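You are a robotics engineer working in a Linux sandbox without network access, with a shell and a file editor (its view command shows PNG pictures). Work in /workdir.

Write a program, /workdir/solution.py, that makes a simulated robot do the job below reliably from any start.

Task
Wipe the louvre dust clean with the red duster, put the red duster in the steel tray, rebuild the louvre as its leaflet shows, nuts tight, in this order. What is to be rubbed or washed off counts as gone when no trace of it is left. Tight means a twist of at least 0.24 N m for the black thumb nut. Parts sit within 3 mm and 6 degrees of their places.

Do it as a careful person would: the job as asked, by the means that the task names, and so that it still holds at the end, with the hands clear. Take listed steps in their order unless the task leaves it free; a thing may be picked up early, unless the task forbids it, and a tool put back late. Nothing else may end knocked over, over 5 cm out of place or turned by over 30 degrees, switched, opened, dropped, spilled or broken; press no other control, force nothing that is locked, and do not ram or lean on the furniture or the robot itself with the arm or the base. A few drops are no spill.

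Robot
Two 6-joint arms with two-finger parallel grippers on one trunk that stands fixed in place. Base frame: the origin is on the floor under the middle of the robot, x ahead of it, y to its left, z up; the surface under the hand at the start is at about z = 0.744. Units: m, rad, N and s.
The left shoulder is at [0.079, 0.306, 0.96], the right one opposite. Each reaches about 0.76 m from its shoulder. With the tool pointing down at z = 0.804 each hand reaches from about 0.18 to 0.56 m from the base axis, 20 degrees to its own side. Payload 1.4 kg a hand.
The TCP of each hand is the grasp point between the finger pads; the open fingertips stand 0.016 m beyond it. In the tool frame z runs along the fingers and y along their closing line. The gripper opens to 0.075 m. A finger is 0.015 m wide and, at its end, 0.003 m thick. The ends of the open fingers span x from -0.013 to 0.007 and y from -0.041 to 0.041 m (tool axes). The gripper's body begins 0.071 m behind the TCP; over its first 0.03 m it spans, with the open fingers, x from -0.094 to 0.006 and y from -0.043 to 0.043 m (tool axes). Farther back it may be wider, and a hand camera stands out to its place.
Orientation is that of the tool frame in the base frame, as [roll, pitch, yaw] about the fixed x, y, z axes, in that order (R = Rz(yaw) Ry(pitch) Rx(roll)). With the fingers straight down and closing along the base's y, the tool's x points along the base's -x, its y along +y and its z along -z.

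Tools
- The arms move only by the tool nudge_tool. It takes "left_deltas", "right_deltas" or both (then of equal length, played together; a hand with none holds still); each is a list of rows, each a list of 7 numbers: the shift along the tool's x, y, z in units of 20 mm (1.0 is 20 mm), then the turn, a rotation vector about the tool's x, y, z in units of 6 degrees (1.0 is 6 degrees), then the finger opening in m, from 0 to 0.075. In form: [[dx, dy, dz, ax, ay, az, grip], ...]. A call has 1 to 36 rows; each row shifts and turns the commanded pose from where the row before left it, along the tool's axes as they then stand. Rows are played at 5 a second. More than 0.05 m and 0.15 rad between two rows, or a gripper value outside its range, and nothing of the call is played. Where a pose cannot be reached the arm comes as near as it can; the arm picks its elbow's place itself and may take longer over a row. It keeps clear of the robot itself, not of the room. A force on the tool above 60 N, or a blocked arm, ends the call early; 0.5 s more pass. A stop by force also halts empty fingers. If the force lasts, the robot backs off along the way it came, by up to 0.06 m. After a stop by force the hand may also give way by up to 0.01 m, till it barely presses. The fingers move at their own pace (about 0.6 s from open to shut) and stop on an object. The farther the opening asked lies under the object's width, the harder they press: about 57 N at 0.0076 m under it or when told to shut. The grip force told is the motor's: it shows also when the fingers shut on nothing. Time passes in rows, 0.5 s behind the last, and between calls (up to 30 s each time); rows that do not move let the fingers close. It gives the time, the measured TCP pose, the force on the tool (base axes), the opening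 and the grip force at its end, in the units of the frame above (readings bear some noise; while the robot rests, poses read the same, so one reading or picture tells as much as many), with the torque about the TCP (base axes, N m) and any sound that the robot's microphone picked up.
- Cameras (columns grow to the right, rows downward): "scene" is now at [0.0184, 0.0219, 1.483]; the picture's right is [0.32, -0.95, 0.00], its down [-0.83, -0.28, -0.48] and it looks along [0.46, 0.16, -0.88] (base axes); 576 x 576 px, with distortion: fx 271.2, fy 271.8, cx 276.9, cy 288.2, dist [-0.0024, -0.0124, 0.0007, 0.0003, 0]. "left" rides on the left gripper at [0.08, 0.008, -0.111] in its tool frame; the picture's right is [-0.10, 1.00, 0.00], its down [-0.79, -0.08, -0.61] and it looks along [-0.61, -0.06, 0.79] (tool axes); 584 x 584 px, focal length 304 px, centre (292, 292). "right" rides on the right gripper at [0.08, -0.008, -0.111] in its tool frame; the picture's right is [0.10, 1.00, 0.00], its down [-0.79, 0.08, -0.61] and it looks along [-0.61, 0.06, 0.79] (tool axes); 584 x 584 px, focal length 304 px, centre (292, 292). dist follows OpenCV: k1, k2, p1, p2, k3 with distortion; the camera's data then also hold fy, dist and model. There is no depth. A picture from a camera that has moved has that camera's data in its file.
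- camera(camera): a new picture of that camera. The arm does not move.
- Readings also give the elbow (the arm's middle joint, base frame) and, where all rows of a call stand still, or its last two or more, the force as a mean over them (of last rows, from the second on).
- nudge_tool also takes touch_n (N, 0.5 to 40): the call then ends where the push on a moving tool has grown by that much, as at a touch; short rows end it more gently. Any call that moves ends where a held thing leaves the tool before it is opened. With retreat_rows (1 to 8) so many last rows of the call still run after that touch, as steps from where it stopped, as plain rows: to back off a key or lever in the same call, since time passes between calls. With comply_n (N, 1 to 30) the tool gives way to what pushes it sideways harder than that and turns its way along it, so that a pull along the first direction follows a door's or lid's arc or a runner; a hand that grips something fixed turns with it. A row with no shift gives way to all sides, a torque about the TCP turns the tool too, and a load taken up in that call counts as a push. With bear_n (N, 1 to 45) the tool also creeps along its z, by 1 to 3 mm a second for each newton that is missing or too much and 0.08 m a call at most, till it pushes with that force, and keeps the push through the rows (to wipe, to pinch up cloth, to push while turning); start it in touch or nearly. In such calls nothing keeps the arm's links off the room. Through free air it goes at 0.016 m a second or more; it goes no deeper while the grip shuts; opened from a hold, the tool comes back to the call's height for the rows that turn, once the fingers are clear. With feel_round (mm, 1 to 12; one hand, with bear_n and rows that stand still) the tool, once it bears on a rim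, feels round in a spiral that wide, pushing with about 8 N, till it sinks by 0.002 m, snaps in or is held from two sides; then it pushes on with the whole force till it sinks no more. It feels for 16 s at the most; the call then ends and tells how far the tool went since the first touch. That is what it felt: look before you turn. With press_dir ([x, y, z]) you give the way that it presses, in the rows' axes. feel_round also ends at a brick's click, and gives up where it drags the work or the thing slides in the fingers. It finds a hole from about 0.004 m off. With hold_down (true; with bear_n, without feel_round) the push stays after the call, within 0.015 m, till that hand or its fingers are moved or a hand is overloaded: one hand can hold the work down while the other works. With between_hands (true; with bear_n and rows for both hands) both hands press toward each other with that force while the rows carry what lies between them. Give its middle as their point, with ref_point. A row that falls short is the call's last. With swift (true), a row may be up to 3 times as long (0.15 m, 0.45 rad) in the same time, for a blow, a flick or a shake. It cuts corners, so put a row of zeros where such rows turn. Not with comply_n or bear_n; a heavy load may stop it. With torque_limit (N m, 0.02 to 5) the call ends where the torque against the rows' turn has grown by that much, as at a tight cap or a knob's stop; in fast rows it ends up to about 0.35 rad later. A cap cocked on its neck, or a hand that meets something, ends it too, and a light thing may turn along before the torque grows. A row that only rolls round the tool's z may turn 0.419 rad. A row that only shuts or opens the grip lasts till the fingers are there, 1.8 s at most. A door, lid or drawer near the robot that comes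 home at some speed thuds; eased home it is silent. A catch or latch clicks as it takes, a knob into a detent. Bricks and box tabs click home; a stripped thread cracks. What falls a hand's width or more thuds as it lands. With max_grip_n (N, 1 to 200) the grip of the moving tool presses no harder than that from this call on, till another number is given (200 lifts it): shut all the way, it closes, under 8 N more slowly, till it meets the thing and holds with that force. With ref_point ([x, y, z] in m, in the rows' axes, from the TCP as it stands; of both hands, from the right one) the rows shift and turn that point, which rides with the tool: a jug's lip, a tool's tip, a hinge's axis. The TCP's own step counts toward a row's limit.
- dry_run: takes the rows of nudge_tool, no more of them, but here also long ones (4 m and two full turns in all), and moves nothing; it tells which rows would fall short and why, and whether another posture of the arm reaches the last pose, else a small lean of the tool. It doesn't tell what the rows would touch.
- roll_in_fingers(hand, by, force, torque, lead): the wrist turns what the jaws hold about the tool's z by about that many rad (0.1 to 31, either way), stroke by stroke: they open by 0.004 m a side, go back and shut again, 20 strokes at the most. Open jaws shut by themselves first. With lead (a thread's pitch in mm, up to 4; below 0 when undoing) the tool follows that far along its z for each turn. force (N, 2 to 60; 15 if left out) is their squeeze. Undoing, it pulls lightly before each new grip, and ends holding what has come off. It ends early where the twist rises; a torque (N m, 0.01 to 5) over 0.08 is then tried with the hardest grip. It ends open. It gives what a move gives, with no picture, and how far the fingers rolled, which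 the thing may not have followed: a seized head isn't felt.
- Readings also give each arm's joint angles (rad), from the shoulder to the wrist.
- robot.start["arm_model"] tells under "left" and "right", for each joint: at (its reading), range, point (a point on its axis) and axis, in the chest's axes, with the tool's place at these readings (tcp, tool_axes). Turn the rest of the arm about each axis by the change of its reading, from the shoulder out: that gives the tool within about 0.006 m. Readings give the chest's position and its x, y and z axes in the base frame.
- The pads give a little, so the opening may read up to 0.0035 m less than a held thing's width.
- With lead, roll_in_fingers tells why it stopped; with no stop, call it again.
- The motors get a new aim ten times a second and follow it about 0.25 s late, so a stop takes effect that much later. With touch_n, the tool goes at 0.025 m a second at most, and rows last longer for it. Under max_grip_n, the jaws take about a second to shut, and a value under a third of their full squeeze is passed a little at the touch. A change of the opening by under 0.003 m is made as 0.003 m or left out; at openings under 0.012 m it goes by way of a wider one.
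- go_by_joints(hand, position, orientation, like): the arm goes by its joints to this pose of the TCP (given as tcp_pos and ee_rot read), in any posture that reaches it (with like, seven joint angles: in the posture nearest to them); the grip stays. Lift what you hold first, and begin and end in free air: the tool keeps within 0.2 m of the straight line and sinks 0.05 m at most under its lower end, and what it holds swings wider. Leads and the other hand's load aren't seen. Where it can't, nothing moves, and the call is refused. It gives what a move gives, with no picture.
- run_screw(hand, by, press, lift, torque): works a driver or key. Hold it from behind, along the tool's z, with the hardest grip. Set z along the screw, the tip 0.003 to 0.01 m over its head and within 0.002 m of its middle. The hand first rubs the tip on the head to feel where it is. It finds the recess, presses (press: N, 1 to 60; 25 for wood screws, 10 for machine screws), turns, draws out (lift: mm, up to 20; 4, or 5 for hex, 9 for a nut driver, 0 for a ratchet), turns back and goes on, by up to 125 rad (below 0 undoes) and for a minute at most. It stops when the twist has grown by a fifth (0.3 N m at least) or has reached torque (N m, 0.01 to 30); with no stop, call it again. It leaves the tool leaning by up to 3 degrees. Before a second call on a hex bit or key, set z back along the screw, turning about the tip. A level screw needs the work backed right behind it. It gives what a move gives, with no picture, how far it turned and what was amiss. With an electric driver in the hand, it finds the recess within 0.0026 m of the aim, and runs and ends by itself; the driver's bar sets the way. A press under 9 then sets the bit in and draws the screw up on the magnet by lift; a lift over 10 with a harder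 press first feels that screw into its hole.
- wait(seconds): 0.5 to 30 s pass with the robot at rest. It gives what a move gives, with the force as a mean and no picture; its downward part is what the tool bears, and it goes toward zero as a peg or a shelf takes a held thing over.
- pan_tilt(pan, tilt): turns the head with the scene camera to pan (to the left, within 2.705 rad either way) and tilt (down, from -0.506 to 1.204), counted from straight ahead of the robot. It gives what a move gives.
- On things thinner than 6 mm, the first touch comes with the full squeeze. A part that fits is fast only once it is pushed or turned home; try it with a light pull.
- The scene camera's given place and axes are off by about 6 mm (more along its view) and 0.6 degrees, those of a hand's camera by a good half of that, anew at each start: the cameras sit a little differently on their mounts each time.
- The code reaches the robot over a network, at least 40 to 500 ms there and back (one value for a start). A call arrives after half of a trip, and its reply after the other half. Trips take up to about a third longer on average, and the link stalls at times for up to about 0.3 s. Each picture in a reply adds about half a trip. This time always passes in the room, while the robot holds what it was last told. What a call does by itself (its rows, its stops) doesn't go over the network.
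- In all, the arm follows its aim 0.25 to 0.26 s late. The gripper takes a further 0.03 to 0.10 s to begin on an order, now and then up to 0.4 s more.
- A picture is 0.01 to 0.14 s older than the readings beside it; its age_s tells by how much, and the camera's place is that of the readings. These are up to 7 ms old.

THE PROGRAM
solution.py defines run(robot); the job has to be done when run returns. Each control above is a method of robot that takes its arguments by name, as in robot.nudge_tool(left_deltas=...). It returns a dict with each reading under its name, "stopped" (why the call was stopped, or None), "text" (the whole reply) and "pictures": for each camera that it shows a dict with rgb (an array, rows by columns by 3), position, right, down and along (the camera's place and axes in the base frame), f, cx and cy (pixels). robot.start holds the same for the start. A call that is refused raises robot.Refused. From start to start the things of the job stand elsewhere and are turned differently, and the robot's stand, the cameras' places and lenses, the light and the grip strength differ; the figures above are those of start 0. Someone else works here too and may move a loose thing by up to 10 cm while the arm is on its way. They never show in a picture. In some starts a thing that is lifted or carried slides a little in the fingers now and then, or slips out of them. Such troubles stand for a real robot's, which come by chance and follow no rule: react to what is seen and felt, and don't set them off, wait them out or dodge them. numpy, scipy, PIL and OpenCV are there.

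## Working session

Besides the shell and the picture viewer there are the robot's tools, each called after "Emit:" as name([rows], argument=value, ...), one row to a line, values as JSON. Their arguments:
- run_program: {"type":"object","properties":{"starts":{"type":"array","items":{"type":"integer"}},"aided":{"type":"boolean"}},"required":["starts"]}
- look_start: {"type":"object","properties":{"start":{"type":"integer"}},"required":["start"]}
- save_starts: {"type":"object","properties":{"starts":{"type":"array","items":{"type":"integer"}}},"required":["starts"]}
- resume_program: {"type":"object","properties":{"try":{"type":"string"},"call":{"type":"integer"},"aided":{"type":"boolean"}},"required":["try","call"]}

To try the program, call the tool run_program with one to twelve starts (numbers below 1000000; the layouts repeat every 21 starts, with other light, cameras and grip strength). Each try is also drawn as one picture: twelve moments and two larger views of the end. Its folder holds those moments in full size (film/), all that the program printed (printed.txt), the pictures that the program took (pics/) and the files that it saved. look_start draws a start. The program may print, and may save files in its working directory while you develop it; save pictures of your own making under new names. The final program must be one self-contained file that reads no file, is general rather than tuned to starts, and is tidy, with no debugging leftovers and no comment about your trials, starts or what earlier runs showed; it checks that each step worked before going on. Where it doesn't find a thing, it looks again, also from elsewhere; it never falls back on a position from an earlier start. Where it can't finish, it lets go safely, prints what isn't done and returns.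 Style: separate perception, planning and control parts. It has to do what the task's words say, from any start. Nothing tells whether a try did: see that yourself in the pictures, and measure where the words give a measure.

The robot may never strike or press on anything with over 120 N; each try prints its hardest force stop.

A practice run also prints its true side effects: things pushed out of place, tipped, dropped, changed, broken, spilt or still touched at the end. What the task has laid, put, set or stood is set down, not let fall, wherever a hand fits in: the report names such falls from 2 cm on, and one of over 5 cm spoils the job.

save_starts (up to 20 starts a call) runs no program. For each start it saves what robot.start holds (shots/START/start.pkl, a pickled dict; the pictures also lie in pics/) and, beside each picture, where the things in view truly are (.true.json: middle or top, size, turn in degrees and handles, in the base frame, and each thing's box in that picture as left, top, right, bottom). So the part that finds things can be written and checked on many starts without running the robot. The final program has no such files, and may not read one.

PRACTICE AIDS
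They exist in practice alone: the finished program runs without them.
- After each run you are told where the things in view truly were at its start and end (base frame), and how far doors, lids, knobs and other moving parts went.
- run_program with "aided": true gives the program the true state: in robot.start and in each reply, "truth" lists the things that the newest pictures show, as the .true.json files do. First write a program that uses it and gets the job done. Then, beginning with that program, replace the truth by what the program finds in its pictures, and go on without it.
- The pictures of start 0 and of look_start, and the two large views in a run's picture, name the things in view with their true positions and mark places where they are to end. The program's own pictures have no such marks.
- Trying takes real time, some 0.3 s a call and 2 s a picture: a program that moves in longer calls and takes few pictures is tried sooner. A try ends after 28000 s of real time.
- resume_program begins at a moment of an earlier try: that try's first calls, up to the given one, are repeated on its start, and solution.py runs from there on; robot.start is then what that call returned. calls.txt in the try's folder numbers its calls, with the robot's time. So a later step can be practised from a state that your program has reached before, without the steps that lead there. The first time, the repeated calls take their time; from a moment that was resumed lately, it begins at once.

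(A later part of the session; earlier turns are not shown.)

```bash
cd /workdir && ./lg; head -3 runs/012_start0/calls.txt; tail -2 runs/012_start0/calls.txt
```

```text
/workdir/runs/013_start0
[55] grasp trim strip 2.19 [44.5 408.4 -8.9] yaw 11.0 tilt 20.0 roll 0.0 -> [-87. 80.2 15.1] yaw -90.0 tilt 20.0 roll 0.0
[57] fit 174 200 216 [-0. 0.02 -0.71 -0.31 0.15 1.88]
[59] down [0.09 -0.02 0.03 -0.72 -0.72 2. ]
[60] down [-0.11 0.18 0.09 -0.66 -0.31 0.22]
[61] closed 0.0281 44.8 [-0.12 0.23 0.09 -1.16 -1.08 -1.07] lag [5. 11.47 7.27 4.83 8. 8. ]
[62] lifted 0.0281 44.9
[65] held 68 90 216 [-0.01 0.13 -0. 1.61 0.18 0.09] true [([-86.5, -1.0, 29.5], -90, 0)] mine [-89.4 -1.7 28.7 -90.3]
[73] poised [-1.37 0.03 -0.38 -0.2 0.47 22.53]
[74] entering [-1.48 0.04 0.48 -1.23 -0.17 12.71] [-0.4 -0.5 1.8]
[75] down [-1.24 0. 0.49 -0.9 -1.65 2.27] [-0.3 2.9 11.5] 0.0281
[76] true [([-84.4, -1.8, 13.5], -89, 4)]
[81] placed 169 208 216 [-0.09 -3.08 0.56 0.46 0.7 10.4 ] true [([-84.4, -1.8, 13.5], -89, 4)]
[81] === CHECKPOINT strip t 126.9 real 74
[81] grasp thumb nut 1.45 [23.3 77.1 -16.2] yaw 1.0 tilt 5.0 roll 0.0 -> [-87. 147. 25.8] yaw 90.0 tilt 5.0 roll 0.0
[83] fit 42 44 44 [-0. -0. -0. -1.43 0.28 -0.5 ]
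[85] down [-0.07 0.34 0.08 -0.41 0.83 -0.36]
[86] closed 0.0224 16.6 [-0.07 0.39 0.02 -0.64 0.31 -0.86] lag [5. 10.47 5.68 6.18 9.21 8. ]
[87] lifted 0.0224 16.6
[90] held 23 28 44 [0.01 0.03 0. 0.72 0.09 -0.16] true [([-87.6, 147.0, 36.5], 106, 0)] mine [-88.8 149.2 34.4 90.3]
[102] poised [-0.05 0.07 -0.16 -0.04 -0.74 17.87]
[103] entering [0.06 0.07 0.13 -0.43 0.94 7.27] [0.3 -0.2 1. ]
[104] down [0.01 -0.22 0.1 0.85 0.37 4.27] [-0.9 0. 5.7] 0.0224
[105] true [([-85.6, 147.2, 18.5], 106, 0)]
[105] === CHECKPOINT nut t 169.0 real 106
[106] turned [-0.32 -0.63 0.1 1.48 -0.72 4.6 ] [2.9 0.8 0.2] [0.19 0.05 0. ] 0.0221
[108] true [([-85.6, 147.2, 18.5], 16, 0)]
[110] regrip [0.47 0.13 0.82 -1.25 2.63 5.07] 0.0231 16.8
[111] turned [-0.24 -0.35 0.13 2.58 -0.75 4.37] [0.5 -1.4 -0.6] [0.27 -0.17 0.04] 0.0231
[113] true [([-85.6, 147.2, 18.5], -93, 0)]
[115] regrip [0.43 0.24 0.66 -1.57 2.47 5.53] 0.0218 16.5
[116] turned [-0.13 -0.51 0.1 2.49 -0.73 4.85] [1.7 -0.5 1. ] [0.19 -0.14 0.08] 0.0218
[118] true [([-85.6, 147.2, 17.5], 157, 0)]
[120] regrip [0.43 -0.13 0.46 -0.85 2.06 5.49] 0.0231 16.6
[121] turned [-0.46 -0.46 -0.06 1.86 -0.6 4.78] [1.6 -0.8 0.2] [0.2 -0.04 0.03] 0.0231
[123] true [([-85.6, 147.2, 17.5], 49, 0)]
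[125] regrip [0.48 -0.11 0.69 -1.14 2.74 6.06] 0.0224 17.0
[126] turned [-0.12 -0.53 0.14 2.6 -0.62 5.53] [1.1 0.9 0.6] [0. 0.02 0.04] 0.0224
[128] true [([-85.6, 147.2, 17.5], -61, 0)]
[130] regrip [0.44 0. 0.65 -1.18 2.25 6.75] 0.0228 16.7
[131] turned [-0.3 -0.5 -0.14 1.9 -0.83 5.94] [1.1 0.5 -0.5] [0.03 -0.04 0.06] 0.0224
[133] true [([-85.6, 147.2, 16.5], -169, 0)]
[135] regrip [0.4 0.1 0.38 -1.35 1.85 7.05] 0.0231 17.0
[136] turned [-0.23 -0.18 -0.04 1.8 -0.75 6.52] [0.2 0.7 0.8] [0.06 -0.07 0.05] 0.0231
[138] true [([-85.6, 147.2, 16.5], 82, 0)]
[140] regrip [0.38 -0.03 0.43 -1.24 1.58 8.23] 0.0218 16.3
[141] turned [-0.37 -0.41 -0.17 1.21 -0.49 7.6 ] [4. 0.8 -0.3] [-0.1 0.09 0. ] 0.0218
[143] true [([-85.6, 147.2, 16.5], -25, 0)]
[145] regrip [0.43 -0.18 0.41 -0.54 1.36 9.2 ] 0.0231 16.7
[145] === CHECKPOINT turned t 250.0 real 167
1 2.2 s pan_tilt
2 7.5 s nudge_tool
3 11.3 s nudge_tool
96 162.8 s nudge_tool
97 162.9 s camera
```

```bash
cd /workdir && python - <<'E'
s=open('src/70_arm.py').read()
s=s.replace("step / 0.003, -1, 1))\n        return joints + self.lag * leads[1:]","step / 0.008, -1, 1))\n        return joints + self.lag * leads[1:] * np.abs(leads[1:])")
s=s.replace("def rows_to(self, joints, grips):","def rows_to(self, joints, grips, longest):").replace("norm(step[:3]) / self.ROW_TURN)) + 1\n            for piece","norm(step[:3]) / self.ROW_TURN) / longest) + 1\n            for piece")
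s=s.replace("self.rows_to(np.asarray(joints), grips)",'self.rows_to(np.asarray(joints), grips, 3 if options.get("swift") else 1)')
open('src/70_arm.py','w').write(s)
s=open('dev/e8.py').read()
a=s.index("    for r in(1,1.7,2.5)");b=s.index("    c.picture(a);LOG('true',TRUE(robot,c,thing.part.name,place_of(g.goal)))\n    return T")
s=s[:a]+'''    for r in(1,1.7,2.5,3) if thing.part is STRIP else ():
        a.play(a.led(raised(about(rot_about(2,r*DEG*np.sin(np.arange(1,17)*np.pi/8))),-0.001)),may_stop=True);LOG('swept',M(),a.force)
        p=c.picture(a);f=Fit(p,STRIP,g.goal,spread((.5,2.5,1),(.7,.7,.7)),W);LOG('true',TRUE(robot,c,thing.part.name,place_of(g.goal)),f.matched,f.seen,f.motion*SC)
        if abs(f.motion[1])<1.5*DEG: break
'''+s[b:]
open('dev/e8.py','w').write(s)
s=open('dev/m2.py').read()
s=s[:s.index("    y0=0")]+'''    y0=0;z=0.0055
    for k in range(22):
        ok=a.play(a.led(raised(about(np.linspace(y0,-2.4,12)[1:]),z-0.001)),may_stop=True,torque_limit=0.15,swift=True);y=wrap(yaw_of(a.tool)-yaw_of(T)+1)-1
        LOG('turned',round(y,2),a.miss(about(y))*SC,a.force,a.moment,a.opening);z=max(0,z+(y-y0)/6283)
        if not ok and k>6: break
        a.set_fingers(0.034)
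        if k%3==0: c.picture(a);LOG('true',TRUE(robot,c,'nut',place_of(g.goal)))
        y0=0.3;a.play(a.led(raised(about(np.r_[np.linspace(y,y0,9)[1:],y0]),z)),swift=True);a.set_fingers(0,15)
    checkpoint((c,g,held,T),robot,'turned')
'''
open('dev/m2.py','w').write(s)
E
python dev/build.py log.py e8.py m2.py "RESUME=('012_start0',55)"
```

```text
(no output)
```

Emit:
resume_program(try="012_start0", call=55, aided=true)

```text
start 0: the program ran to its end; ended at 305 s after 117 calls; force stops 0; side effects: louvre nut0 is still touched; picture: runs/014_start0/film.png
truly, at the start (base frame, m): red duster middle [0.542, -0.106, 0.755], its own corners [[0.494, 0.003, 0.748], [0.482, -0.106, 0.744], [0.627, -0.159, 0.745], [0.552, -0.115, 0.749]], 45% lying open; louvre dust middle [0.522, 0.227, 0.78], turned -97.0 degrees; steel tray top [0.347, -0.193, 0.748], turned -98.0 degrees; washed vane middle [0.418, 0.567, 0.765], turned -102.0 degrees; washed vane middle [0.413, 0.541, 0.765], turned -102.0 degrees; washed vane middle [0.408, 0.516, 0.765], turned -102.0 degrees; washed vane middle [0.402, 0.49, 0.765], turned -102.0 degrees; washed vane middle [0.397, 0.465, 0.765], turned -102.0 degrees; washed vane middle [0.319, 0.019, 0.765], turned -104.0 degrees; washed vane middle [0.313, -0.006, 0.765], turned -104.0 degrees; washed vane middle [0.307, -0.032, 0.765], turned -104.0 degrees; washed vane middle [0.3, -0.057, 0.765], turned -104.0 degrees; tie bar middle [0.592, 0.211, 0.752], turned -95.0 degrees; trim strip middle [0.558, 0.709, 0.759], turned 4.0 degrees; trim strip middle [0.562, 0.649, 0.759], turned 4.0 degrees; black thumb nut middle [0.422, 0.317, 0.75], turned 9.0 degrees
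truly, at the end (base frame, m): red duster middle [0.542, -0.106, 0.755], its own corners [[0.494, 0.003, 0.748], [0.482, -0.106, 0.744], [0.627, -0.159, 0.745], [0.552, -0.115, 0.749]], 45% lying open; louvre dust middle [0.522, 0.227, 0.78], turned -97.0 degrees; steel tray top [0.347, -0.193, 0.748], turned -98.0 degrees; washed vane middle [0.418, 0.565, 0.765], turned -102.0 degrees; washed vane middle [0.413, 0.54, 0.765], turned -102.0 degrees; washed vane middle [0.407, 0.514, 0.765], turned -102.0 degrees; washed vane middle [0.383, 0.187, 0.767], turned -97.0 degrees; washed vane middle [0.387, 0.215, 0.767], turned -97.0 degrees; washed vane middle [0.319, 0.019, 0.765], turned -104.0 degrees; washed vane middle [0.313, -0.006, 0.765], turned -104.0 degrees; washed vane middle [0.307, -0.032, 0.765], turned -104.0 degrees; washed vane middle [0.3, -0.057, 0.765], turned -104.0 degrees; tie bar middle [0.592, 0.211, 0.752], turned -95.0 degrees; trim strip middle [0.558, 0.709, 0.759], turned 4.0 degrees; trim strip middle [0.303, 0.254, 0.783], turned -97.0 degrees; black thumb nut middle [0.321, 0.4, 0.792], turned 98.0 degrees
```

```bash
cd /workdir && ./lg | tail -n +7
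```

```text
[64] held 72 92 216 [-0.02 -0.36 -0.15 -1.71 0.21 0.21] true [([-87.0, 3.0, 26.5], -90, 1)] mine [-89.6 2.5 28.1 -90.1]
[76] poised [-1.28 0.41 0.02 -0.86 0.15 21.71]
[77] entering [-1.4 0.18 0.2 -1.46 0.76 11.49] [0.2 -0.8 0.3]
[78] down [-0.31 0.34 0.03 -0.69 0.27 1.9 ] [-1.3 1.5 10.4] 0.0281
[79] swept [-0.31 0.07 0.12 -0.89 -0.05 2.29] [-0.9 1.5 4.7]
[80] true [([-85.7, 0.1, 4.5], -90, 1)] 69 91 [0.02 -1.42 0.14 0.53 0.02 0.71]
[81] true [([-85.7, 0.1, 4.5], -90, 1)]
[86] placed 177 202 216 [-0.03 0.15 -0.22 0.48 -0.4 1.71] true [([-85.7, 0.1, 3.5], -90, 0)]
[86] === CHECKPOINT strip t 137.1 real 38
[86] grasp thumb nut 1.45 [23.3 77.1 -16.2] yaw 1.0 tilt 5.0 roll 0.0 -> [-87. 147. 25.8] yaw 90.0 tilt 5.0 roll 0.0
[88] fit 42 44 44 [-0. -0. -0. -1.38 0.13 -0.54]
[90] down [0.1 -0.04 0.24 -0.07 0.42 0.47]
[91] closed 0.0224 17.2 [-0.02 0.06 0.12 -1.91 0.98 -1.13] lag [5. 11.08 4.87 3.82 9.5 8. ]
[92] lifted 0.0224 16.7
[95] held 21 26 44 [0.01 -0.02 0. 3.5 0.18 0.12] true [([-85.7, 148.2, 36.5], 105, 0)] mine [-87.1 150.8 33.7 89.9]
[104] poised [0.01 0.29 -0.06 -2.09 -1.88 17.43]
[105] entering [0.01 0.29 -0.06 -1.14 -1.66 10.35] [0.1 -0.1 3.6]
[106] wiggled [-0.21 -0. -0.14 -1.06 -1.25 10.34] [-1.9 -0.4 4.8]
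[107] wiggled [0.07 0.3 0.23 -0.34 -0.94 10.45] [-0.9 -1.1 2.6]
[108] wiggled [0.13 0.01 -0.03 0.2 0.93 8.64] [1.2 -0.1 -0.1]
[109] down [0.19 -0.17 -0.05 0.64 0.81 3.05] [-0.1 0.9 7.2] 0.0224
[110] true [([-85.6, 147.2, 18.5], 106, 0)]
[110] === CHECKPOINT nut t 183.4 real 73
[111] turned -2.4 [-0.5 -0.52 0. 1.6 -1.87 3.62] [3.2 0.2 -2.2] [0. 0.12 0.03] 0.0224
[113] true [([-85.6, 147.2, 18.5], -31, 0)]
[116] turned -2.4 [-0.39 -0.58 0.02 2.38 -2.06 6.24] [2.1 0.5 0.4] [-0.03 -0.12 0.06] 0.0231
[120] turned -2.4 [-0.39 -0.43 0. 1.6 -1.26 6.03] [0.3 -0.9 1.3] [0.03 0.03 0.04] 0.0218
[124] turned -2.4 [-0.35 -0.55 0.02 2.16 -1.8 4.73] [2.9 2.1 -0.7] [-0.06 0.09 0.01] 0.0234
[126] true [([-85.6, 147.2, 16.5], -135, 0)]
[129] turned -2.4 [-0.23 -0.38 0.01 1.96 -1.97 4.95] [3. 1.4 -0.1] [-0.07 0.13 0.05] 0.0221
[133] turned -2.4 [-0.6 -0.33 -0.01 2.11 -2.48 4.48] [1. -0.3 0.1] [0.05 -0.05 0.05] 0.0231
[137] turned -2.4 [-0.31 -0.14 -0.01 1.53 -1.62 4.16] [1.9 0.8 0.9] [0.03 -0.05 0.05] 0.0224
[139] true [([-85.6, 147.2, 15.5], 117, 0)]
[142] turned -2.4 [-0.12 0.04 -0.01 1.08 -1.52 3.64] [2.3 2. -0.9] [0.03 -0.03 -0.01] 0.0231
[146] turned -2.4 [-0.32 0. -0.02 1.01 -1.53 2.96] [2.2 0.7 -0.1] [0.05 -0.06 0.06] 0.0228
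[150] turned -2.4 [-0.41 -0.24 -0.01 1.14 -1.73 2.15] [2.4 1.5 0.3] [-0.06 0.15 0.1 ] 0.0224
[152] true [([-85.6, 147.2, 14.5], 13, 0)]
[155] turned -2.4 [-0.35 -0.05 -0.02 0.42 -1.33 2.08] [2.2 0.5 -0.4] [-0.14 0.15 0.07] 0.0231
[159] turned -2.4 [-0.07 -0.09 0. 0.74 -1.57 1.76] [-0.3 -0.2 0.8] [0.19 -0.18 0.08] 0.0218
[163] turned -2.4 [-0.43 -0.12 -0.02 1.01 -2.15 2.09] [1.5 1.4 -0.4] [0.07 -0.21 0.08] 0.0231
[165] true [([-85.6, 147.2, 13.5], -91, 0)]
[168] turned -2.39 [0.05 0.08 -0. -0.17 -0.62 2.15] [3.4 1. -0.5] [0.04 0.22 0.2 ] 0.0218
[172] STOPPED nudge_tool stopped in row 3 (left hand): the torque grew by the amount asked; the commanded pose is now the measured one {'torque_limit': 0.15, 'swift': True}
[172] turned -0.2 [0.11 0.09 0.01 0.85 0.75 1.1 ] [0.5 1.4 1.7] [-0.01 0. 0.03] 0.0224
[172] === CHECKPOINT turned t 305.3 real 169
```

```bash
cd /workdir
cat > dev/m3.py <<'E'
def main(robot,s):
    c,g,held,T=s;a=g.arm;W=pose([*STUDS[2],0]);about=lambda y:W@pose(rotation=rot_about(2,y))@inv(W)@T
    Y=lambda:wrap(yaw_of(a.tool)-yaw_of(T)+1)-1
    for F,lim in((15,None),(22,None),(57,0.3),(57,0.45),(30,None),(40,None),(57,None),(200,None)):
        a.set_fingers(0.034);a.play(a.led(raised(about(np.r_[np.linspace(Y(),0,5)[1:],0]),0.001)),swift=True);a.set_fingers(0,F);LOG('F',F,lim,a.squeeze,a.opening,a.moment)
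        out=[]
        for k in range(1,6):
            ok=a.play(a.led(raised(about(np.linspace(-0.15*(k-1),-0.15*k,5)[1:]),0.001)),may_stop=True,**({'torque_limit':lim} if lim else {}));out.append((round(Y()/DEG,1),a.moment[2]))
            if not ok: break
        c.picture(a);LOG(np.array(out).T.tolist(),a.opening,'true',TRUE(robot,c,'nut',place_of(g.goal)))
    a.set_fingers(0.034);a.play(a.led(raised(about(np.r_[np.linspace(Y(),-1,5)[1:],-1]),0.001)),swift=True)
    r=robot.roll_in_fingers(hand='left',by=3,force=15,torque=0.4,lead=1);LOG(r['left_moment'])
E
python dev/build.py log.py e8.py m3.py "RESUME=('014_start0',172)"
```

```text
(no output)
```

Emit:
resume_program(try="014_start0", call=172, aided=true)

```text
start 0: the program ran to its end; ended at 434 s after 67 calls; force stops 0; side effects: none; picture: runs/015_start0/film.png
truly, at the start (base frame, m): red duster middle [0.542, -0.106, 0.755], its own corners [[0.494, 0.003, 0.748], [0.482, -0.106, 0.744], [0.627, -0.159, 0.745], [0.552, -0.115, 0.749]], 45% lying open; louvre dust middle [0.522, 0.227, 0.78], turned -97.0 degrees; steel tray top [0.347, -0.193, 0.748], turned -98.0 degrees; washed vane middle [0.418, 0.567, 0.765], turned -102.0 degrees; washed vane middle [0.413, 0.541, 0.765], turned -102.0 degrees; washed vane middle [0.408, 0.516, 0.765], turned -102.0 degrees; washed vane middle [0.402, 0.49, 0.765], turned -102.0 degrees; washed vane middle [0.397, 0.465, 0.765], turned -102.0 degrees; washed vane middle [0.319, 0.019, 0.765], turned -104.0 degrees; washed vane middle [0.313, -0.006, 0.765], turned -104.0 degrees; washed vane middle [0.307, -0.032, 0.765], turned -104.0 degrees; washed vane middle [0.3, -0.057, 0.765], turned -104.0 degrees; tie bar middle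 [0.592, 0.211, 0.752], turned -95.0 degrees; trim strip middle [0.558, 0.709, 0.759], turned 4.0 degrees; trim strip middle [0.562, 0.649, 0.759], turned 4.0 degrees; black thumb nut middle [0.422, 0.317, 0.75], turned 9.0 degrees
truly, at the end (base frame, m): red duster middle [0.542, -0.106, 0.755], its own corners [[0.494, 0.003, 0.748], [0.482, -0.106, 0.744], [0.627, -0.159, 0.745], [0.552, -0.115, 0.749]], 45% lying open; louvre dust middle [0.522, 0.227, 0.78], turned -97.0 degrees; steel tray top [0.347, -0.193, 0.748], turned -98.0 degrees; washed vane middle [0.418, 0.565, 0.765], turned -102.0 degrees; washed vane middle [0.413, 0.54, 0.765], turned -102.0 degrees; washed vane middle [0.407, 0.514, 0.765], turned -102.0 degrees; washed vane middle [0.383, 0.187, 0.767], turned -97.0 degrees; washed vane middle [0.387, 0.215, 0.767], turned -97.0 degrees; washed vane middle [0.319, 0.019, 0.765], turned -104.0 degrees; washed vane middle [0.313, -0.006, 0.765], turned -104.0 degrees; washed vane middle [0.307, -0.032, 0.765], turned -104.0 degrees; washed vane middle [0.3, -0.057, 0.765], turned -104.0 degrees; tie bar middle [0.592, 0.211, 0.752], turned -95.0 degrees; trim strip middle [0.558, 0.709, 0.759], turned 4.0 degrees; trim strip middle [0.303, 0.254, 0.783], turned -97.0 degrees; black thumb nut middle [0.321, 0.4, 0.792], turned 44.0 degrees
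```

```bash
cd /workdir && ./lg; tail -1 runs/014_start0/calls.txt
```

```text
/workdir/runs/015_start0
[175] F 15 None 15.0 0.0224 [-0.03 0.1 -0.05]
[181] [[-7.6, -15.2, -23.4, -32.2, -41.5], [0.16, 0.34, 0.35, 0.31, 0.29]] 0.0231 true [([-85.6, 147.2, 12.5], 99, 0)]
[184] F 22 None 21.0 0.0231 [0.01 0.15 -0.03]
[190] [[-7.3, -14.4, -22.3, -31.2, -40.6], [0.21, 0.36, 0.47, 0.54, 0.27]] 0.0231 true [([-85.6, 147.2, 12.5], 92, 0)]
[193] F 57 0.3 56.7 0.0231 [0.04 0.41 -0.05]
[194] STOPPED nudge_tool stopped in row 3 (left hand): the torque grew by the amount asked; the commanded pose is now the measured one {'torque_limit': 0.3}
[195] [[-0.5], [-0.07]] 0.0231 true [([-85.6, 147.2, 12.5], 91, 0)]
[198] F 57 0.45 57.4 0.0231 [0.05 0.12 -0.03]
[199] STOPPED nudge_tool stopped in row 3 (left hand): the torque grew by the amount asked; the commanded pose is now the measured one {'torque_limit': 0.45}
[200] [[-0.4], [0.01]] 0.0231 true [([-85.6, 147.2, 12.5], 91, 0)]
[203] F 30 None 27.2 0.0231 [-0.01 0.01 -0.02]
[209] [[-6.3, -16.0, -22.3, -29.5, -38.2], [0.35, 0.17, 0.53, 0.73, 0.63]] 0.0224 true [([-85.6, 147.2, 12.5], 83, 0)]
[212] F 40 None 38.3 0.0228 [0.03 -0.32 -0.01]
[218] [[-5.0, -13.6, -23.6, -30.5, -37.9], [0.58, 0.45, 0.32, 0.56, 0.74]] 0.0221 true [([-85.6, 147.2, 12.5], 81, 0)]
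[221] F 57 None 56.9 0.0228 [-0.03 0.08 0.01]
[227] [[-3.1, -10.1, -18.4, -27.3, -37.4], [0.91, 1.04, 1.1, 1.04, 0.82]] 0.0224 true [([-85.6, 147.2, 12.5], 64, 0)]
[230] F 200 None 56.6 0.0218 [0.07 0.05 -0.13]
[236] [[-4.1, -9.1, -16.4, -25.4, -36.4], [0.66, 1.25, 1.53, 1.37, 0.98]] 0.0231 true [([-85.6, 147.2, 12.5], 53, 0)]
[239] STOPPED roll_in_fingers the twist at the wrist rose to the torque asked for {'hand': 'left', 'by': 3, 'force': 15, 'torque': 0.4, 'lead': 1}
[239] [0.04, -0.01, -0.05]
172 305.3 s nudge_tool
```

```bash
cd /workdir
cd dev && python - <<'E'
from dv import *
for i in range(20):
    s=shot(i);T={t['name']:t for t in s['truth']};F=true_frame(s['truth'])
    if F is None: print(i,'no dust');continue
    out=[]
    for sd in(1,-1):
        r=np.array([0.06,0.3*sd]);d=lambda p:round(float(norm(np.array(p[:2])-r)),2)
        out.append((d(T['red duster']['centre']) if 'red duster' in T else None,max(d(p) for p in apply(F,[(0.15,0.11,0),(0.15,-0.11,0)])),d(T['steel tray']['top']) if 'steel tray' in T else None))
    L=lambda n,k:(apply(inv(F),[T[n][k]])[0][:2]*1000).round() if n in T else None
    print(i,'L duster,dust,tray',out[0],'R',out[1],L('red duster','centre'),L('steel tray','top'),T.get('steel tray',{}).get('size'))
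E
cd .. && cat > dev/m4.py <<'E'
def setup(robot):
    c=Workplace(robot);c.clear_view();c.room.things=truth_things(robot,c)
    c.room.holders=[Box.between(-0.16,0.3,-0.6,0.6,-0.04,0.01)];c.a=min(c.arms,key=lambda a:norm(place_of(a.calibration.root)));c.use(c.a);c.room.holders=[];return c
def main(robot,c):
    a=c.a;checkpoint(c,robot,'setup')
    d=[t for t in robot.truth.values() if t['name']=='red duster'][-1];P=apply(c.Fi,[d['centre']])[0]
    def tips(P,z,opening,yaws=None):
        out=P-place_of(a.calibration.root);h=np.arctan2(out[1],out[0]);y,t=grid(h+span(45,15)*DEG if yaws is None else yaws,np.arange(0,41,5)*DEG);R=tool_axes(y,t)
        T=pose(np.r_[P[:2],z]-R@[0,0,0.018],R);k=hand_costs(c.room,a.calibration,T,opening,[])+2*t**2;LOG(k.min(),TL(T[k.argmin()]));return T[k.argmin()]
    T=tips(P,TABLE+0.002,0.05)
    a.play(c.way_to(a,a.calibration.joints(raised(T,0.09))));c.picture(a);a.glide(raised(T,0.045),0.05,0.01);a.play(a.line(T));LOG('down',a.miss(T)*SC,a.force);c.picture(a)
    a.set_fingers(0,200);LOG('closed',a.opening,a.squeeze,a.force,a.miss(T)*SC);a.glide(raised(T,0.16),step=0.015);c.picture(a);c.scene_picture();LOG(a.opening,TRUE(robot,c,'duster'))
    checkpoint(c,robot,'held')
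    Ts=[tips(np.array([0.15,v,0]),0.004,0,[0.]) for v in(-0.11,0.11)];R=min(Ts,key=lambda T:T[2,0])[:3,:3];at=lambda u,v,z:pose(np.stack(np.broadcast_arrays(u,v,z),-1)-R@[0,0,0.018],R)
    a.play(c.way_to(a,a.calibration.joints(at(0.06,-0.05,0.12))));a.glide(at(0.125,-0.1,0.012),step=0.012);c.picture(a);LOG(a.force)
    for k,(u,z) in enumerate(((0.125,0.0),(0.14,-0.003),(0.15,-0.003))):
        s=(-1)**k
        for v0,v1 in((-0.115,0),(0,0.115)):
            a.play(a.led(at(u,s*np.linspace(v0,v1,9),z)),may_stop=True);LOG('wiped',a.miss(at(u,s*v1,0))*SC,a.force,a.opening);c.picture(a)
    c.scene_picture();a.glide(at(0.15,0.1,0.05),step=0.012);a.glide(at(0.16,0.05,0.13),step=0.015);c.picture(a);c.scene_picture();a.glide(at(0.1,-0.1,0.15),step=0.015);c.picture(a)
    LOG([t for t in robot.last['truth'] if 'dust' in t['name']]);checkpoint(c,robot,'wiped')
E
python dev/build.py log.py e8.py m4.py
```

```text
0 L duster,dust,tray (0.63, 0.5, 0.57) R (0.52, 0.8, 0.31) [ 195. -328.] [  12. -438.] [0.128, 0.158]
1 L duster,dust,tray (0.66, 0.52, 0.65) R (0.74, 0.9, 0.52) [ 226. -280.] [  54. -472.] [0.128, 0.158]
2 L duster,dust,tray (0.61, 0.51, 0.63) R (0.43, 0.76, 0.26) [ 141. -335.] [  20. -481.] [0.128, 0.158]
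3 L duster,dust,tray (0.68, 0.53, 0.63) R (0.55, 0.78, 0.31) [ 236. -308.] [  42. -461.] [0.128, 0.158]
4 L duster,dust,tray (0.87, 0.76, 0.93) R (0.51, 0.61, 0.41) [ 162. -263.] [   2. -463.] [0.128, 0.158]
5 L duster,dust,tray (0.52, 0.43, 0.49) R (0.65, 0.9, 0.44) [ 169. -299.] [   0. -425.] [0.128, 0.158]
6 L duster,dust,tray (0.89, 0.72, 0.92) R (0.5, 0.58, 0.4) [ 168. -332.] [  -2. -475.] [0.128, 0.158]
7 L duster,dust,tray (0.7, 0.55, 0.85) R (0.51, 0.63, 0.45) [ 167. -283.] [  48. -495.] [0.128, 0.158]
8 L duster,dust,tray (0.68, 0.54, 0.6) R (0.51, 0.76, 0.21) [ 222. -307.] [ -38. -462.] [0.128, 0.158]
9 L duster,dust,tray (0.62, 0.43, 0.52) R (0.63, 0.85, 0.35) [ 244. -336.] [ -14. -450.] [0.128, 0.158]
10 L duster,dust,tray (0.64, 0.55, 0.64) R (0.48, 0.77, 0.28) [ 169. -300.] [  33. -459.] [0.128, 0.158]
11 L duster,dust,tray (0.61, 0.5, 0.58) R (0.58, 0.81, 0.27) [ 214. -259.] [ -27. -473.] [0.128, 0.158]
12 L duster,dust,tray (0.79, 0.66, 0.86) R (0.67, 0.72, 0.5) [ 201. -238.] [  -9. -467.] [0.128, 0.158]
13 L duster,dust,tray (0.85, 0.68, None) R (0.45, 0.53, None) [ 194. -301.] None None
14 L duster,dust,tray (0.58, 0.48, 0.53) R (0.67, 0.88, 0.38) [ 208. -258.] [ -16. -453.] [0.128, 0.158]
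15 L duster,dust,tray (0.75, 0.59, 0.86) R (0.52, 0.62, 0.46) [ 172. -299.] [  61. -480.] [0.128, 0.158]
16 L duster,dust,tray (0.69, 0.5, 0.67) R (0.53, 0.78, 0.36) [ 217. -370.] [  71. -483.] [0.128, 0.158]
17 L duster,dust,tray (0.84, 0.69, 0.91) R (0.53, 0.63, 0.46) [ 169. -298.] [  44. -460.] [0.128, 0.158]
18 L duster,dust,tray (0.77, 0.57, 0.87) R (0.56, 0.62, 0.48) [ 226. -306.] [  88. -492.] [0.128, 0.158]
19 L duster,dust,tray (0.58, 0.45, 0.61) R (0.61, 0.81, 0.36) [ 222. -260.] [  36. -481.] [0.128, 0.158]
```

Emit:
run_program(starts=[5,4], aided=true)

```text
start 5: the program ran to its end; ended at 72 s after 45 calls; force stops 0; side effects: dusting cloth is still touched; picture: runs/016_start5/film.png
truly, at the start (base frame, m): red duster middle [0.548, 0.13, 0.76], its own corners [[0.467, 0.152, 0.758], [0.519, 0.087, 0.748], [0.565, 0.037, 0.758], [0.633, 0.162, 0.751]], 43% lying open; louvre dust middle [0.443, 0.412, 0.784], turned -76.0 degrees; steel tray top [0.415, -0.033, 0.751], turned -86.0 degrees; washed vane middle [0.236, 0.689, 0.768], turned -77.0 degrees; washed vane middle [0.242, 0.663, 0.768], turned -77.0 degrees; washed vane middle [0.248, 0.638, 0.768], turned -77.0 degrees; washed vane middle [0.253, 0.613, 0.768], turned -77.0 degrees; washed vane middle [0.259, 0.587, 0.768], turned -77.0 degrees; washed vane middle [0.363, 0.174, 0.768], turned -68.0 degrees; washed vane middle [0.372, 0.15, 0.768], turned -68.0 degrees; washed vane middle [0.382, 0.126, 0.768], turned -68.0 degrees; washed vane middle [0.392, 0.102, 0.768], turned -68.0 degrees; tie bar middle [0.581, 0.385, 0.755], turned -78.0 degrees; trim strip middle [0.246, 0.857, 0.762], turned 0.0 degrees; trim strip middle [0.246, 0.797, 0.762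], turned 0.0 degrees; black thumb nut middle [0.406, 0.701, 0.753], turned -48.0 degrees
truly, at the end (base frame, m): red duster middle [0.439, 0.306, 0.92], its own corners [[0.385, 0.314, 0.851], [0.421, 0.243, 0.906], [0.507, 0.299, 0.871], [0.424, 0.352, 0.855]], 24% lying open; steel tray top [0.415, -0.033, 0.751], turned -86.0 degrees; washed vane middle [0.236, 0.689, 0.768], turned -77.0 degrees; washed vane middle [0.242, 0.663, 0.768], turned -77.0 degrees; washed vane middle [0.248, 0.638, 0.768], turned -77.0 degrees; washed vane middle [0.253, 0.613, 0.768], turned -77.0 degrees; washed vane middle [0.259, 0.587, 0.768], turned -77.0 degrees; washed vane middle [0.363, 0.174, 0.768], turned -68.0 degrees; washed vane middle [0.372, 0.15, 0.768], turned -68.0 degrees; washed vane middle [0.382, 0.126, 0.768], turned -68.0 degrees; washed vane middle [0.392, 0.102, 0.768], turned -68.0 degrees; tie bar middle [0.581, 0.385, 0.755], turned -78.0 degrees; trim strip middle [0.246, 0.857, 0.762], turned 0.0 degrees; trim strip middle [0.246, 0.797, 0.762], turned 0.0 degrees; black thumb nut middle [0.308, 0.406, 0.753], turned -13.0 degrees; black thumb nut middle [0.364, 0.35, 0.753], turned 41.0 degrees

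start 4: the program ran to its end; ended at 74 s after 45 calls; force stops 0; side effects: dusting cloth is still touched; picture: runs/016_start4/film.png
truly, at the start (base frame, m): red duster middle [0.557, -0.413, 0.752], its own corners [[0.574, -0.342, 0.751], [0.588, -0.407, 0.742], [0.666, -0.46, 0.744], [0.535, -0.357, 0.752]], 34% lying open; louvre dust middle [0.581, -0.15, 0.778], turned -101.0 degrees; steel tray top [0.362, -0.579, 0.745], turned -88.0 degrees; washed vane middle [0.489, 0.202, 0.762], turned -101.0 degrees; washed vane middle [0.484, 0.176, 0.762], turned -101.0 degrees; washed vane middle [0.479, 0.151, 0.762], turned -101.0 degrees; washed vane middle [0.474, 0.125, 0.762], turned -101.0 degrees; washed vane middle [0.469, 0.1, 0.762], turned -101.0 degrees; washed vane middle [0.361, -0.34, 0.762], turned -107.0 degrees; washed vane middle [0.354, -0.365, 0.762], turned -107.0 degrees; washed vane middle [0.347, -0.39, 0.762], turned -107.0 degrees; washed vane middle [0.339, -0.415, 0.762], turned -107.0 degrees; tie bar middle [0.644, -0.225, 0.749], turned -87.0 degrees; trim strip middle [0.61, 0.288, 0.756], turned -11.0 degrees; trim strip middle [0.598, 0.23, 0.756], turned -11.0 degrees; black thumb nut middle [0.379, 0.069, 0.748], turned 94.0 degrees
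truly, at the end (base frame, m): red duster middle [0.526, -0.237, 0.922], its own corners [[0.558, -0.211, 0.918], [0.552, -0.231, 0.922], [0.599, -0.214, 0.896], [0.502, -0.197, 0.907]], 19% lying open; louvre dust middle [0.581, -0.15, 0.778], turned -101.0 degrees; washed vane middle [0.489, 0.202, 0.762], turned -101.0 degrees; washed vane middle [0.484, 0.176, 0.762], turned -101.0 degrees; washed vane middle [0.479, 0.151, 0.762], turned -101.0 degrees; washed vane middle [0.474, 0.125, 0.762], turned -101.0 degrees; washed vane middle [0.469, 0.1, 0.762], turned -101.0 degrees; washed vane middle [0.361, -0.34, 0.762], turned -107.0 degrees; washed vane middle [0.354, -0.365, 0.762], turned -107.0 degrees; washed vane middle [0.347, -0.39, 0.762], turned -107.0 degrees; washed vane middle [0.339, -0.415, 0.762], turned -107.0 degrees; tie bar middle [0.644, -0.225, 0.749], turned -87.0 degrees; trim strip middle [0.61, 0.288, 0.756], turned -11.0 degrees; trim strip middle [0.598, 0.23, 0.756], turned -11.0 degrees; black thumb nut middle [0.379, 0.069, 0.748], turned 94.0 degrees; black thumb nut middle [0.7, 0.409, 0.748], turned 74.0 degrees
```

```bash
cd /workdir && W=700 ./lg 016_start5; ./lg 016_start4; ./sp 016_start5 $(seq -s, 16 60) 5 0.66 0,0,584,480
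```

```text
/workdir/runs/016_start5
[14] === CHECKPOINT setup t 28.6 real 18
[14] 0.06106433022293003 [166.1 -297.2 -16.3] yaw -34.9 tilt 10.0 roll 0.0
[18] down [-0.03 -0.15 0.03 -0.25 0. 1.36] [-1.6 1.7 2.5]
[20] closed 0.004 53.6 [-2.2 0.1 2.6] [-0.3 -0.24 0.11 0.89 -1.21 1.61]
[23] 0.004 [([151.9, -287.6, 134.5], -14, None)]
[23] === CHECKPOINT held t 41.0 real 49
[23] 0.536739217088286 [148.4 -110. 21.9] yaw -0.0 tilt 5.0 roll 0.0
[23] 0.5457581027769481 [148.4 110. 21.9] yaw -0.0 tilt 5.0 roll 0.0
[26] [-3.7 -0.8 0.4]
[27] wiped [-1.09 -0.67 -0.2 1.62 -6.43 2.96] [1.3 -0.5 2.7] 0.0037
[29] wiped [-0.35 -0.43 -0.2 1.2 -1.73 2.68] [-2. -2.8 2.2] 0.0037
[31] wiped [1.2 -1.17 0.02 2.88 4.11 3.14] [2.4 2.4 3.4] 0.0037
[33] wiped [0.27 -0.5 -0.25 3.23 1.93 2.68] [-3.1 1. 2.2] 0.0037
[35] wiped [-1.41 -1.04 -0.54 2.19 -4.92 2.87] [1.1 -1.8 3. ] 0.0037
[37] wiped [-0.49 -0.61 -0.46 2.15 -1.89 2.56] [-1.7 -2.2 1.6] 0.0037
[45] [{'name': 'red duster', 'centre': [0.439, 0.306, 0.92], 'corners': [[0.529, 0.323, 0.902], [0.536, 0.342, 0.918], [0.383, 0.343, 0.898], [0.385, 0.246, 0.93]], 'top_z': 0.974, 'own_corners': [[0.384, 0.311, 0.851], [0.422, 0.242, 0.907], [0.506, 0.302, 0.87], [0.422, 0.353, 0.856]], 'lies_open': 0.24}, {'name': 'louvre dust', 'centre': [0.443, 0.412, 0.784], 'size': [0.22, 0.04, 0.001], 'yaw': -76.0, 'tilt': 0, 'foot_top_z': [0.783, 0.784]}]
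[45] === CHECKPOINT wiped t 71.3 real 199
/workdir/runs/016_start4
[14] === CHECKPOINT setup t 28.8 real 18
[14] 0.06117739579236638 [158.5 -262.6 -16.3] yaw -2.2 tilt 10.0 roll 0.0
[18] down [0.04 0.07 0.02 -0.16 0.79 1.12] [-3.8 0.7 2.5]
[20] closed 0.0067 29.7 [3.4 -0.8 3.8] [0.01 -0.21 0.14 1.45 1.79 2.17]
[23] 0.0064 [([153.4, -267.4, 137.5], 11, None)]
[23] === CHECKPOINT held t 41.9 real 64
[23] 0.5972437485200249 [145.3 -110. 21.4] yaw -0.0 tilt 15.0 roll 0.0
[23] 2.7891226168178376 [138.4 110. 17.8] yaw -0.0 tilt 40.0 roll 0.0
[26] [-0.6 -0.5 1.6]
[27] wiped [0.2 -2.33 -0.6 8.69 0.63 10.57] [-2.7 -2.2 3.4] 0.0064
[29] wiped [0.37 -2.16 -0.49 6.81 1.5 11.19] [-4.7 -4.8 2.7] 0.0064
[31] wiped [1.89 -2.82 0.06 10.74 8.9 11.45] [3.2 2.5 1.4] 0.0064
[33] wiped [1.17 -2.92 0.25 10.34 6.07 10.77] [3.4 0.7 0.8] 0.0064
[35] wiped [0.46 -2.52 -0.73 10.47 0.45 10.04] [-5.9 -2.9 3.4] 0.0064
[37] wiped [0.74 -2.45 -0.71 8.31 0.99 10.79] [-4.2 -3.9 2.3] 0.0064
[45] [{'name': 'red duster', 'centre': [0.526, -0.237, 0.922], 'corners': [[0.474, -0.259, 0.893], [0.585, -0.268, 0.919], [0.599, -0.214, 0.896], [0.464, -0.216, 0.894]], 'top_z': 0.969, 'own_corners': [[0.558, -0.211, 0.918], [0.552, -0.231, 0.922], [0.599, 
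[45] === CHECKPOINT wiped t 73.3 real 266
```

View /workdir/v/a.png

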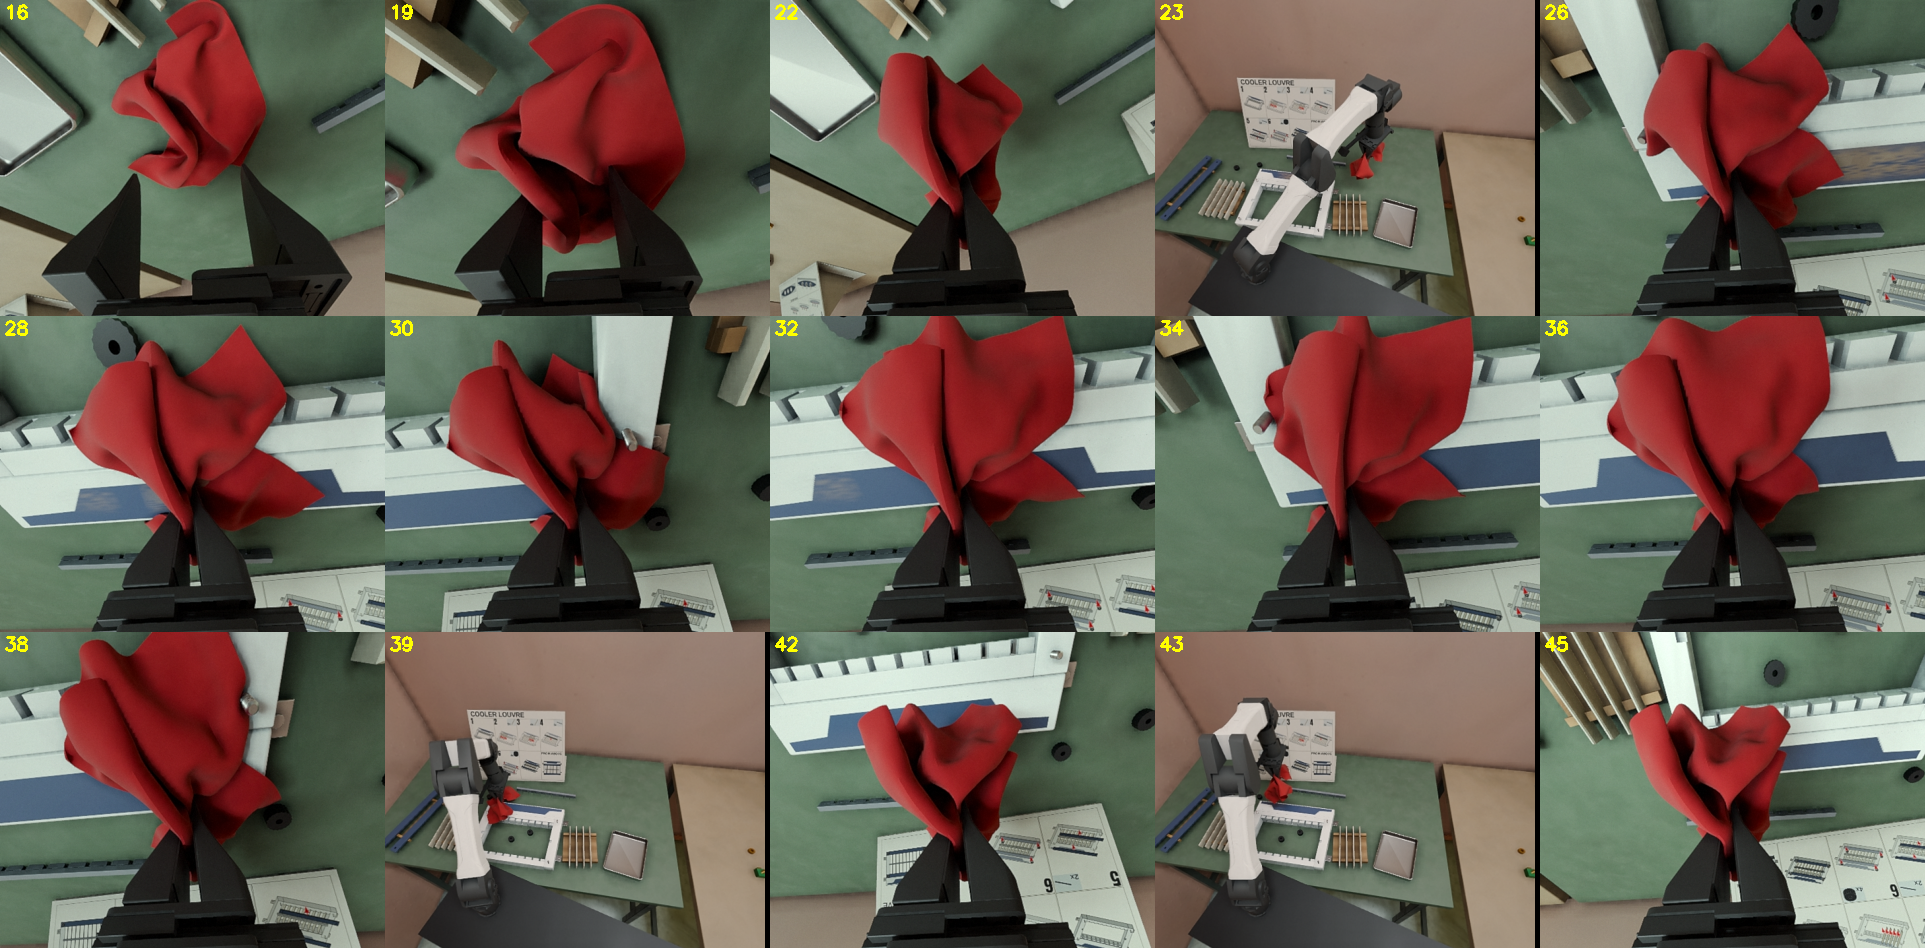

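```bash
cd /workdir/dev && cat > t8.py <<'E'
from dv import *
ims=[]
for run in ('016_start5','016_start4'):
    for r in data(run)['pics']:
        if r['n'] in(14,28,30,32,36,38,42,45):
            p=getpic(run,r);V=TopView(p,0,(0.105,0.162,-0.125,0.125),0.0005);o=V.read(p.rgb)*V.seen[...,None];t=np.clip(V.read(np.log((p.rgb[...,0]+6)/(p.rgb[...,2]+6)))*300+200,0,255)*V.seen
            ims.append(label(np.hstack([o,np.dstack([t]*3)]).clip(0,255).astype(np.uint8),r['n']))
ims=[ims[i//2+8*(i%2)] for i in range(16)]
sheet(ims,'a',2,0.9)
E
rm -f ../v/a.png; python t8.py
```

```text
(no output)
```

View /workdir/v/a.png

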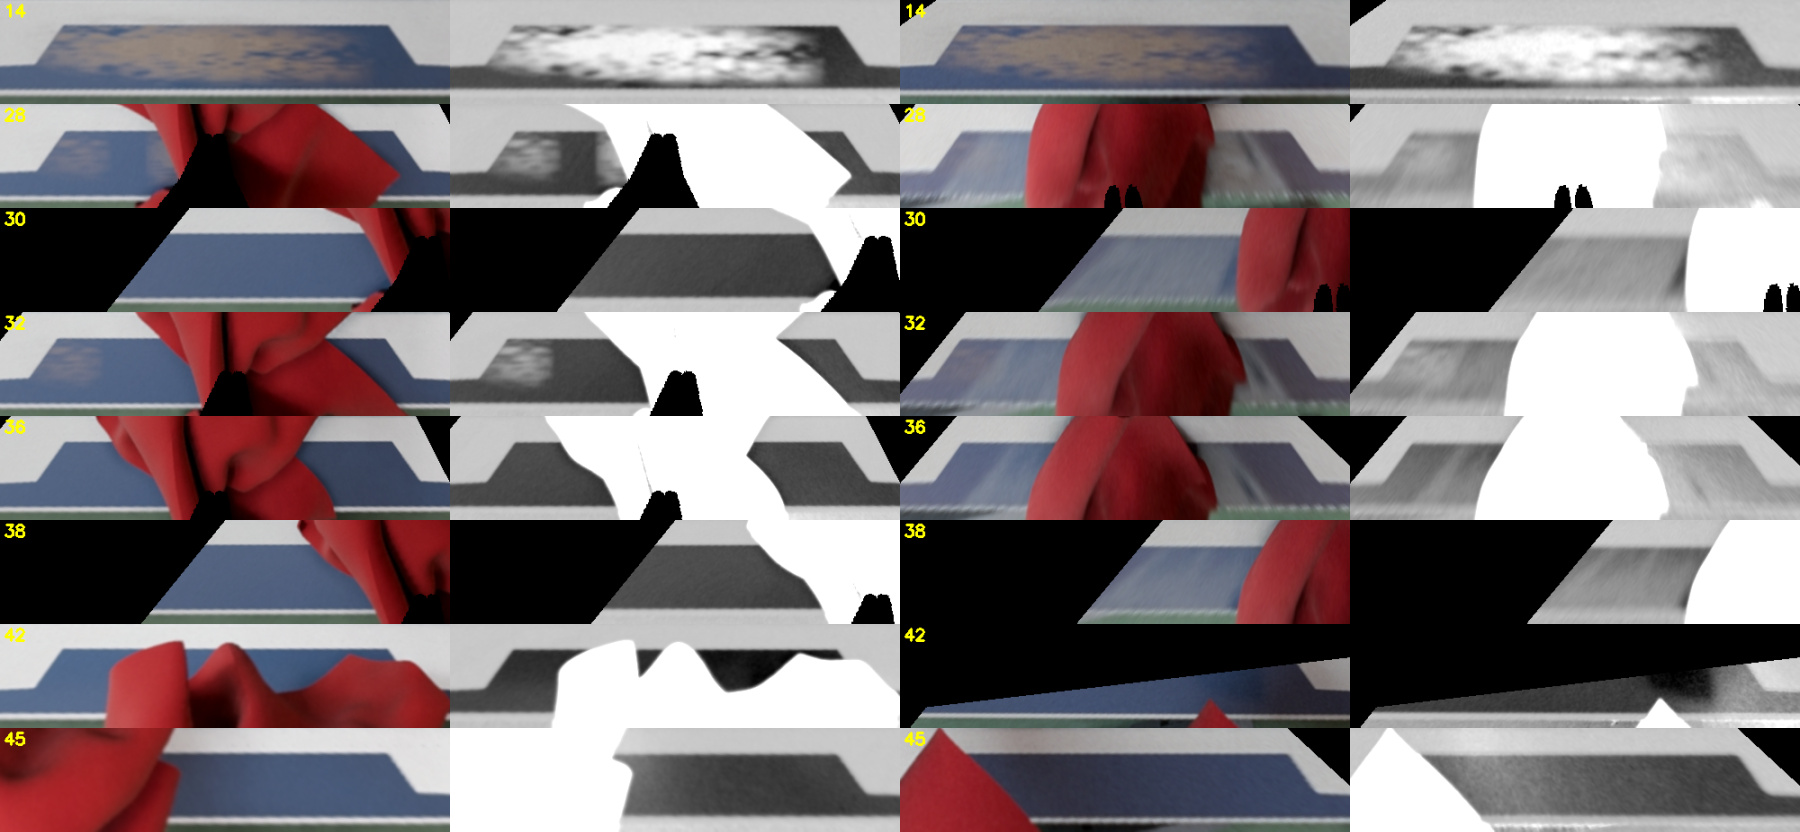

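```bash
cd /workdir
cd dev && cat > t9.py <<'E'
from dv import *
class R: Refused=Exception
ims=[]
for i in (0,2,3,8,9,10,11,14):
    s=shot(i);r=R();r.start=s;c=Workplace(r);p=c.scene_picture(s);t=[t for t in s['truth'] if t['name']=='steel tray'][0]
    T=shifted(inv(true_frame(s['truth']))@flat_pose(*t['top'],(t['yaw']+90)*DEG),[-0.0015,0.001,0]);p.camera=inv(T)@p.camera
    V=TopView(p,0.018,(-0.13,0.13,-0.11,0.11),0.0006);o=V.read(p.rgb).clip(0,255).astype(np.uint8)
    for k in range(-12,13,2): cv2.line(o,(178,int((k*.01+.13)/.0006)),(188,int((k*.01+.13)/.0006)),(255,0,0));cv2.line(o,(int((k*.01+.11)/.0006),212),(int((k*.01+.11)/.0006),222),(255,0,0))
    ims.append(label(o,f'{i} {p.eye.round(2)}'))
sheet(ims,'a',4,1)
E
rm -f ../v/a.png; python t9.py
```

```text
(no output)
```

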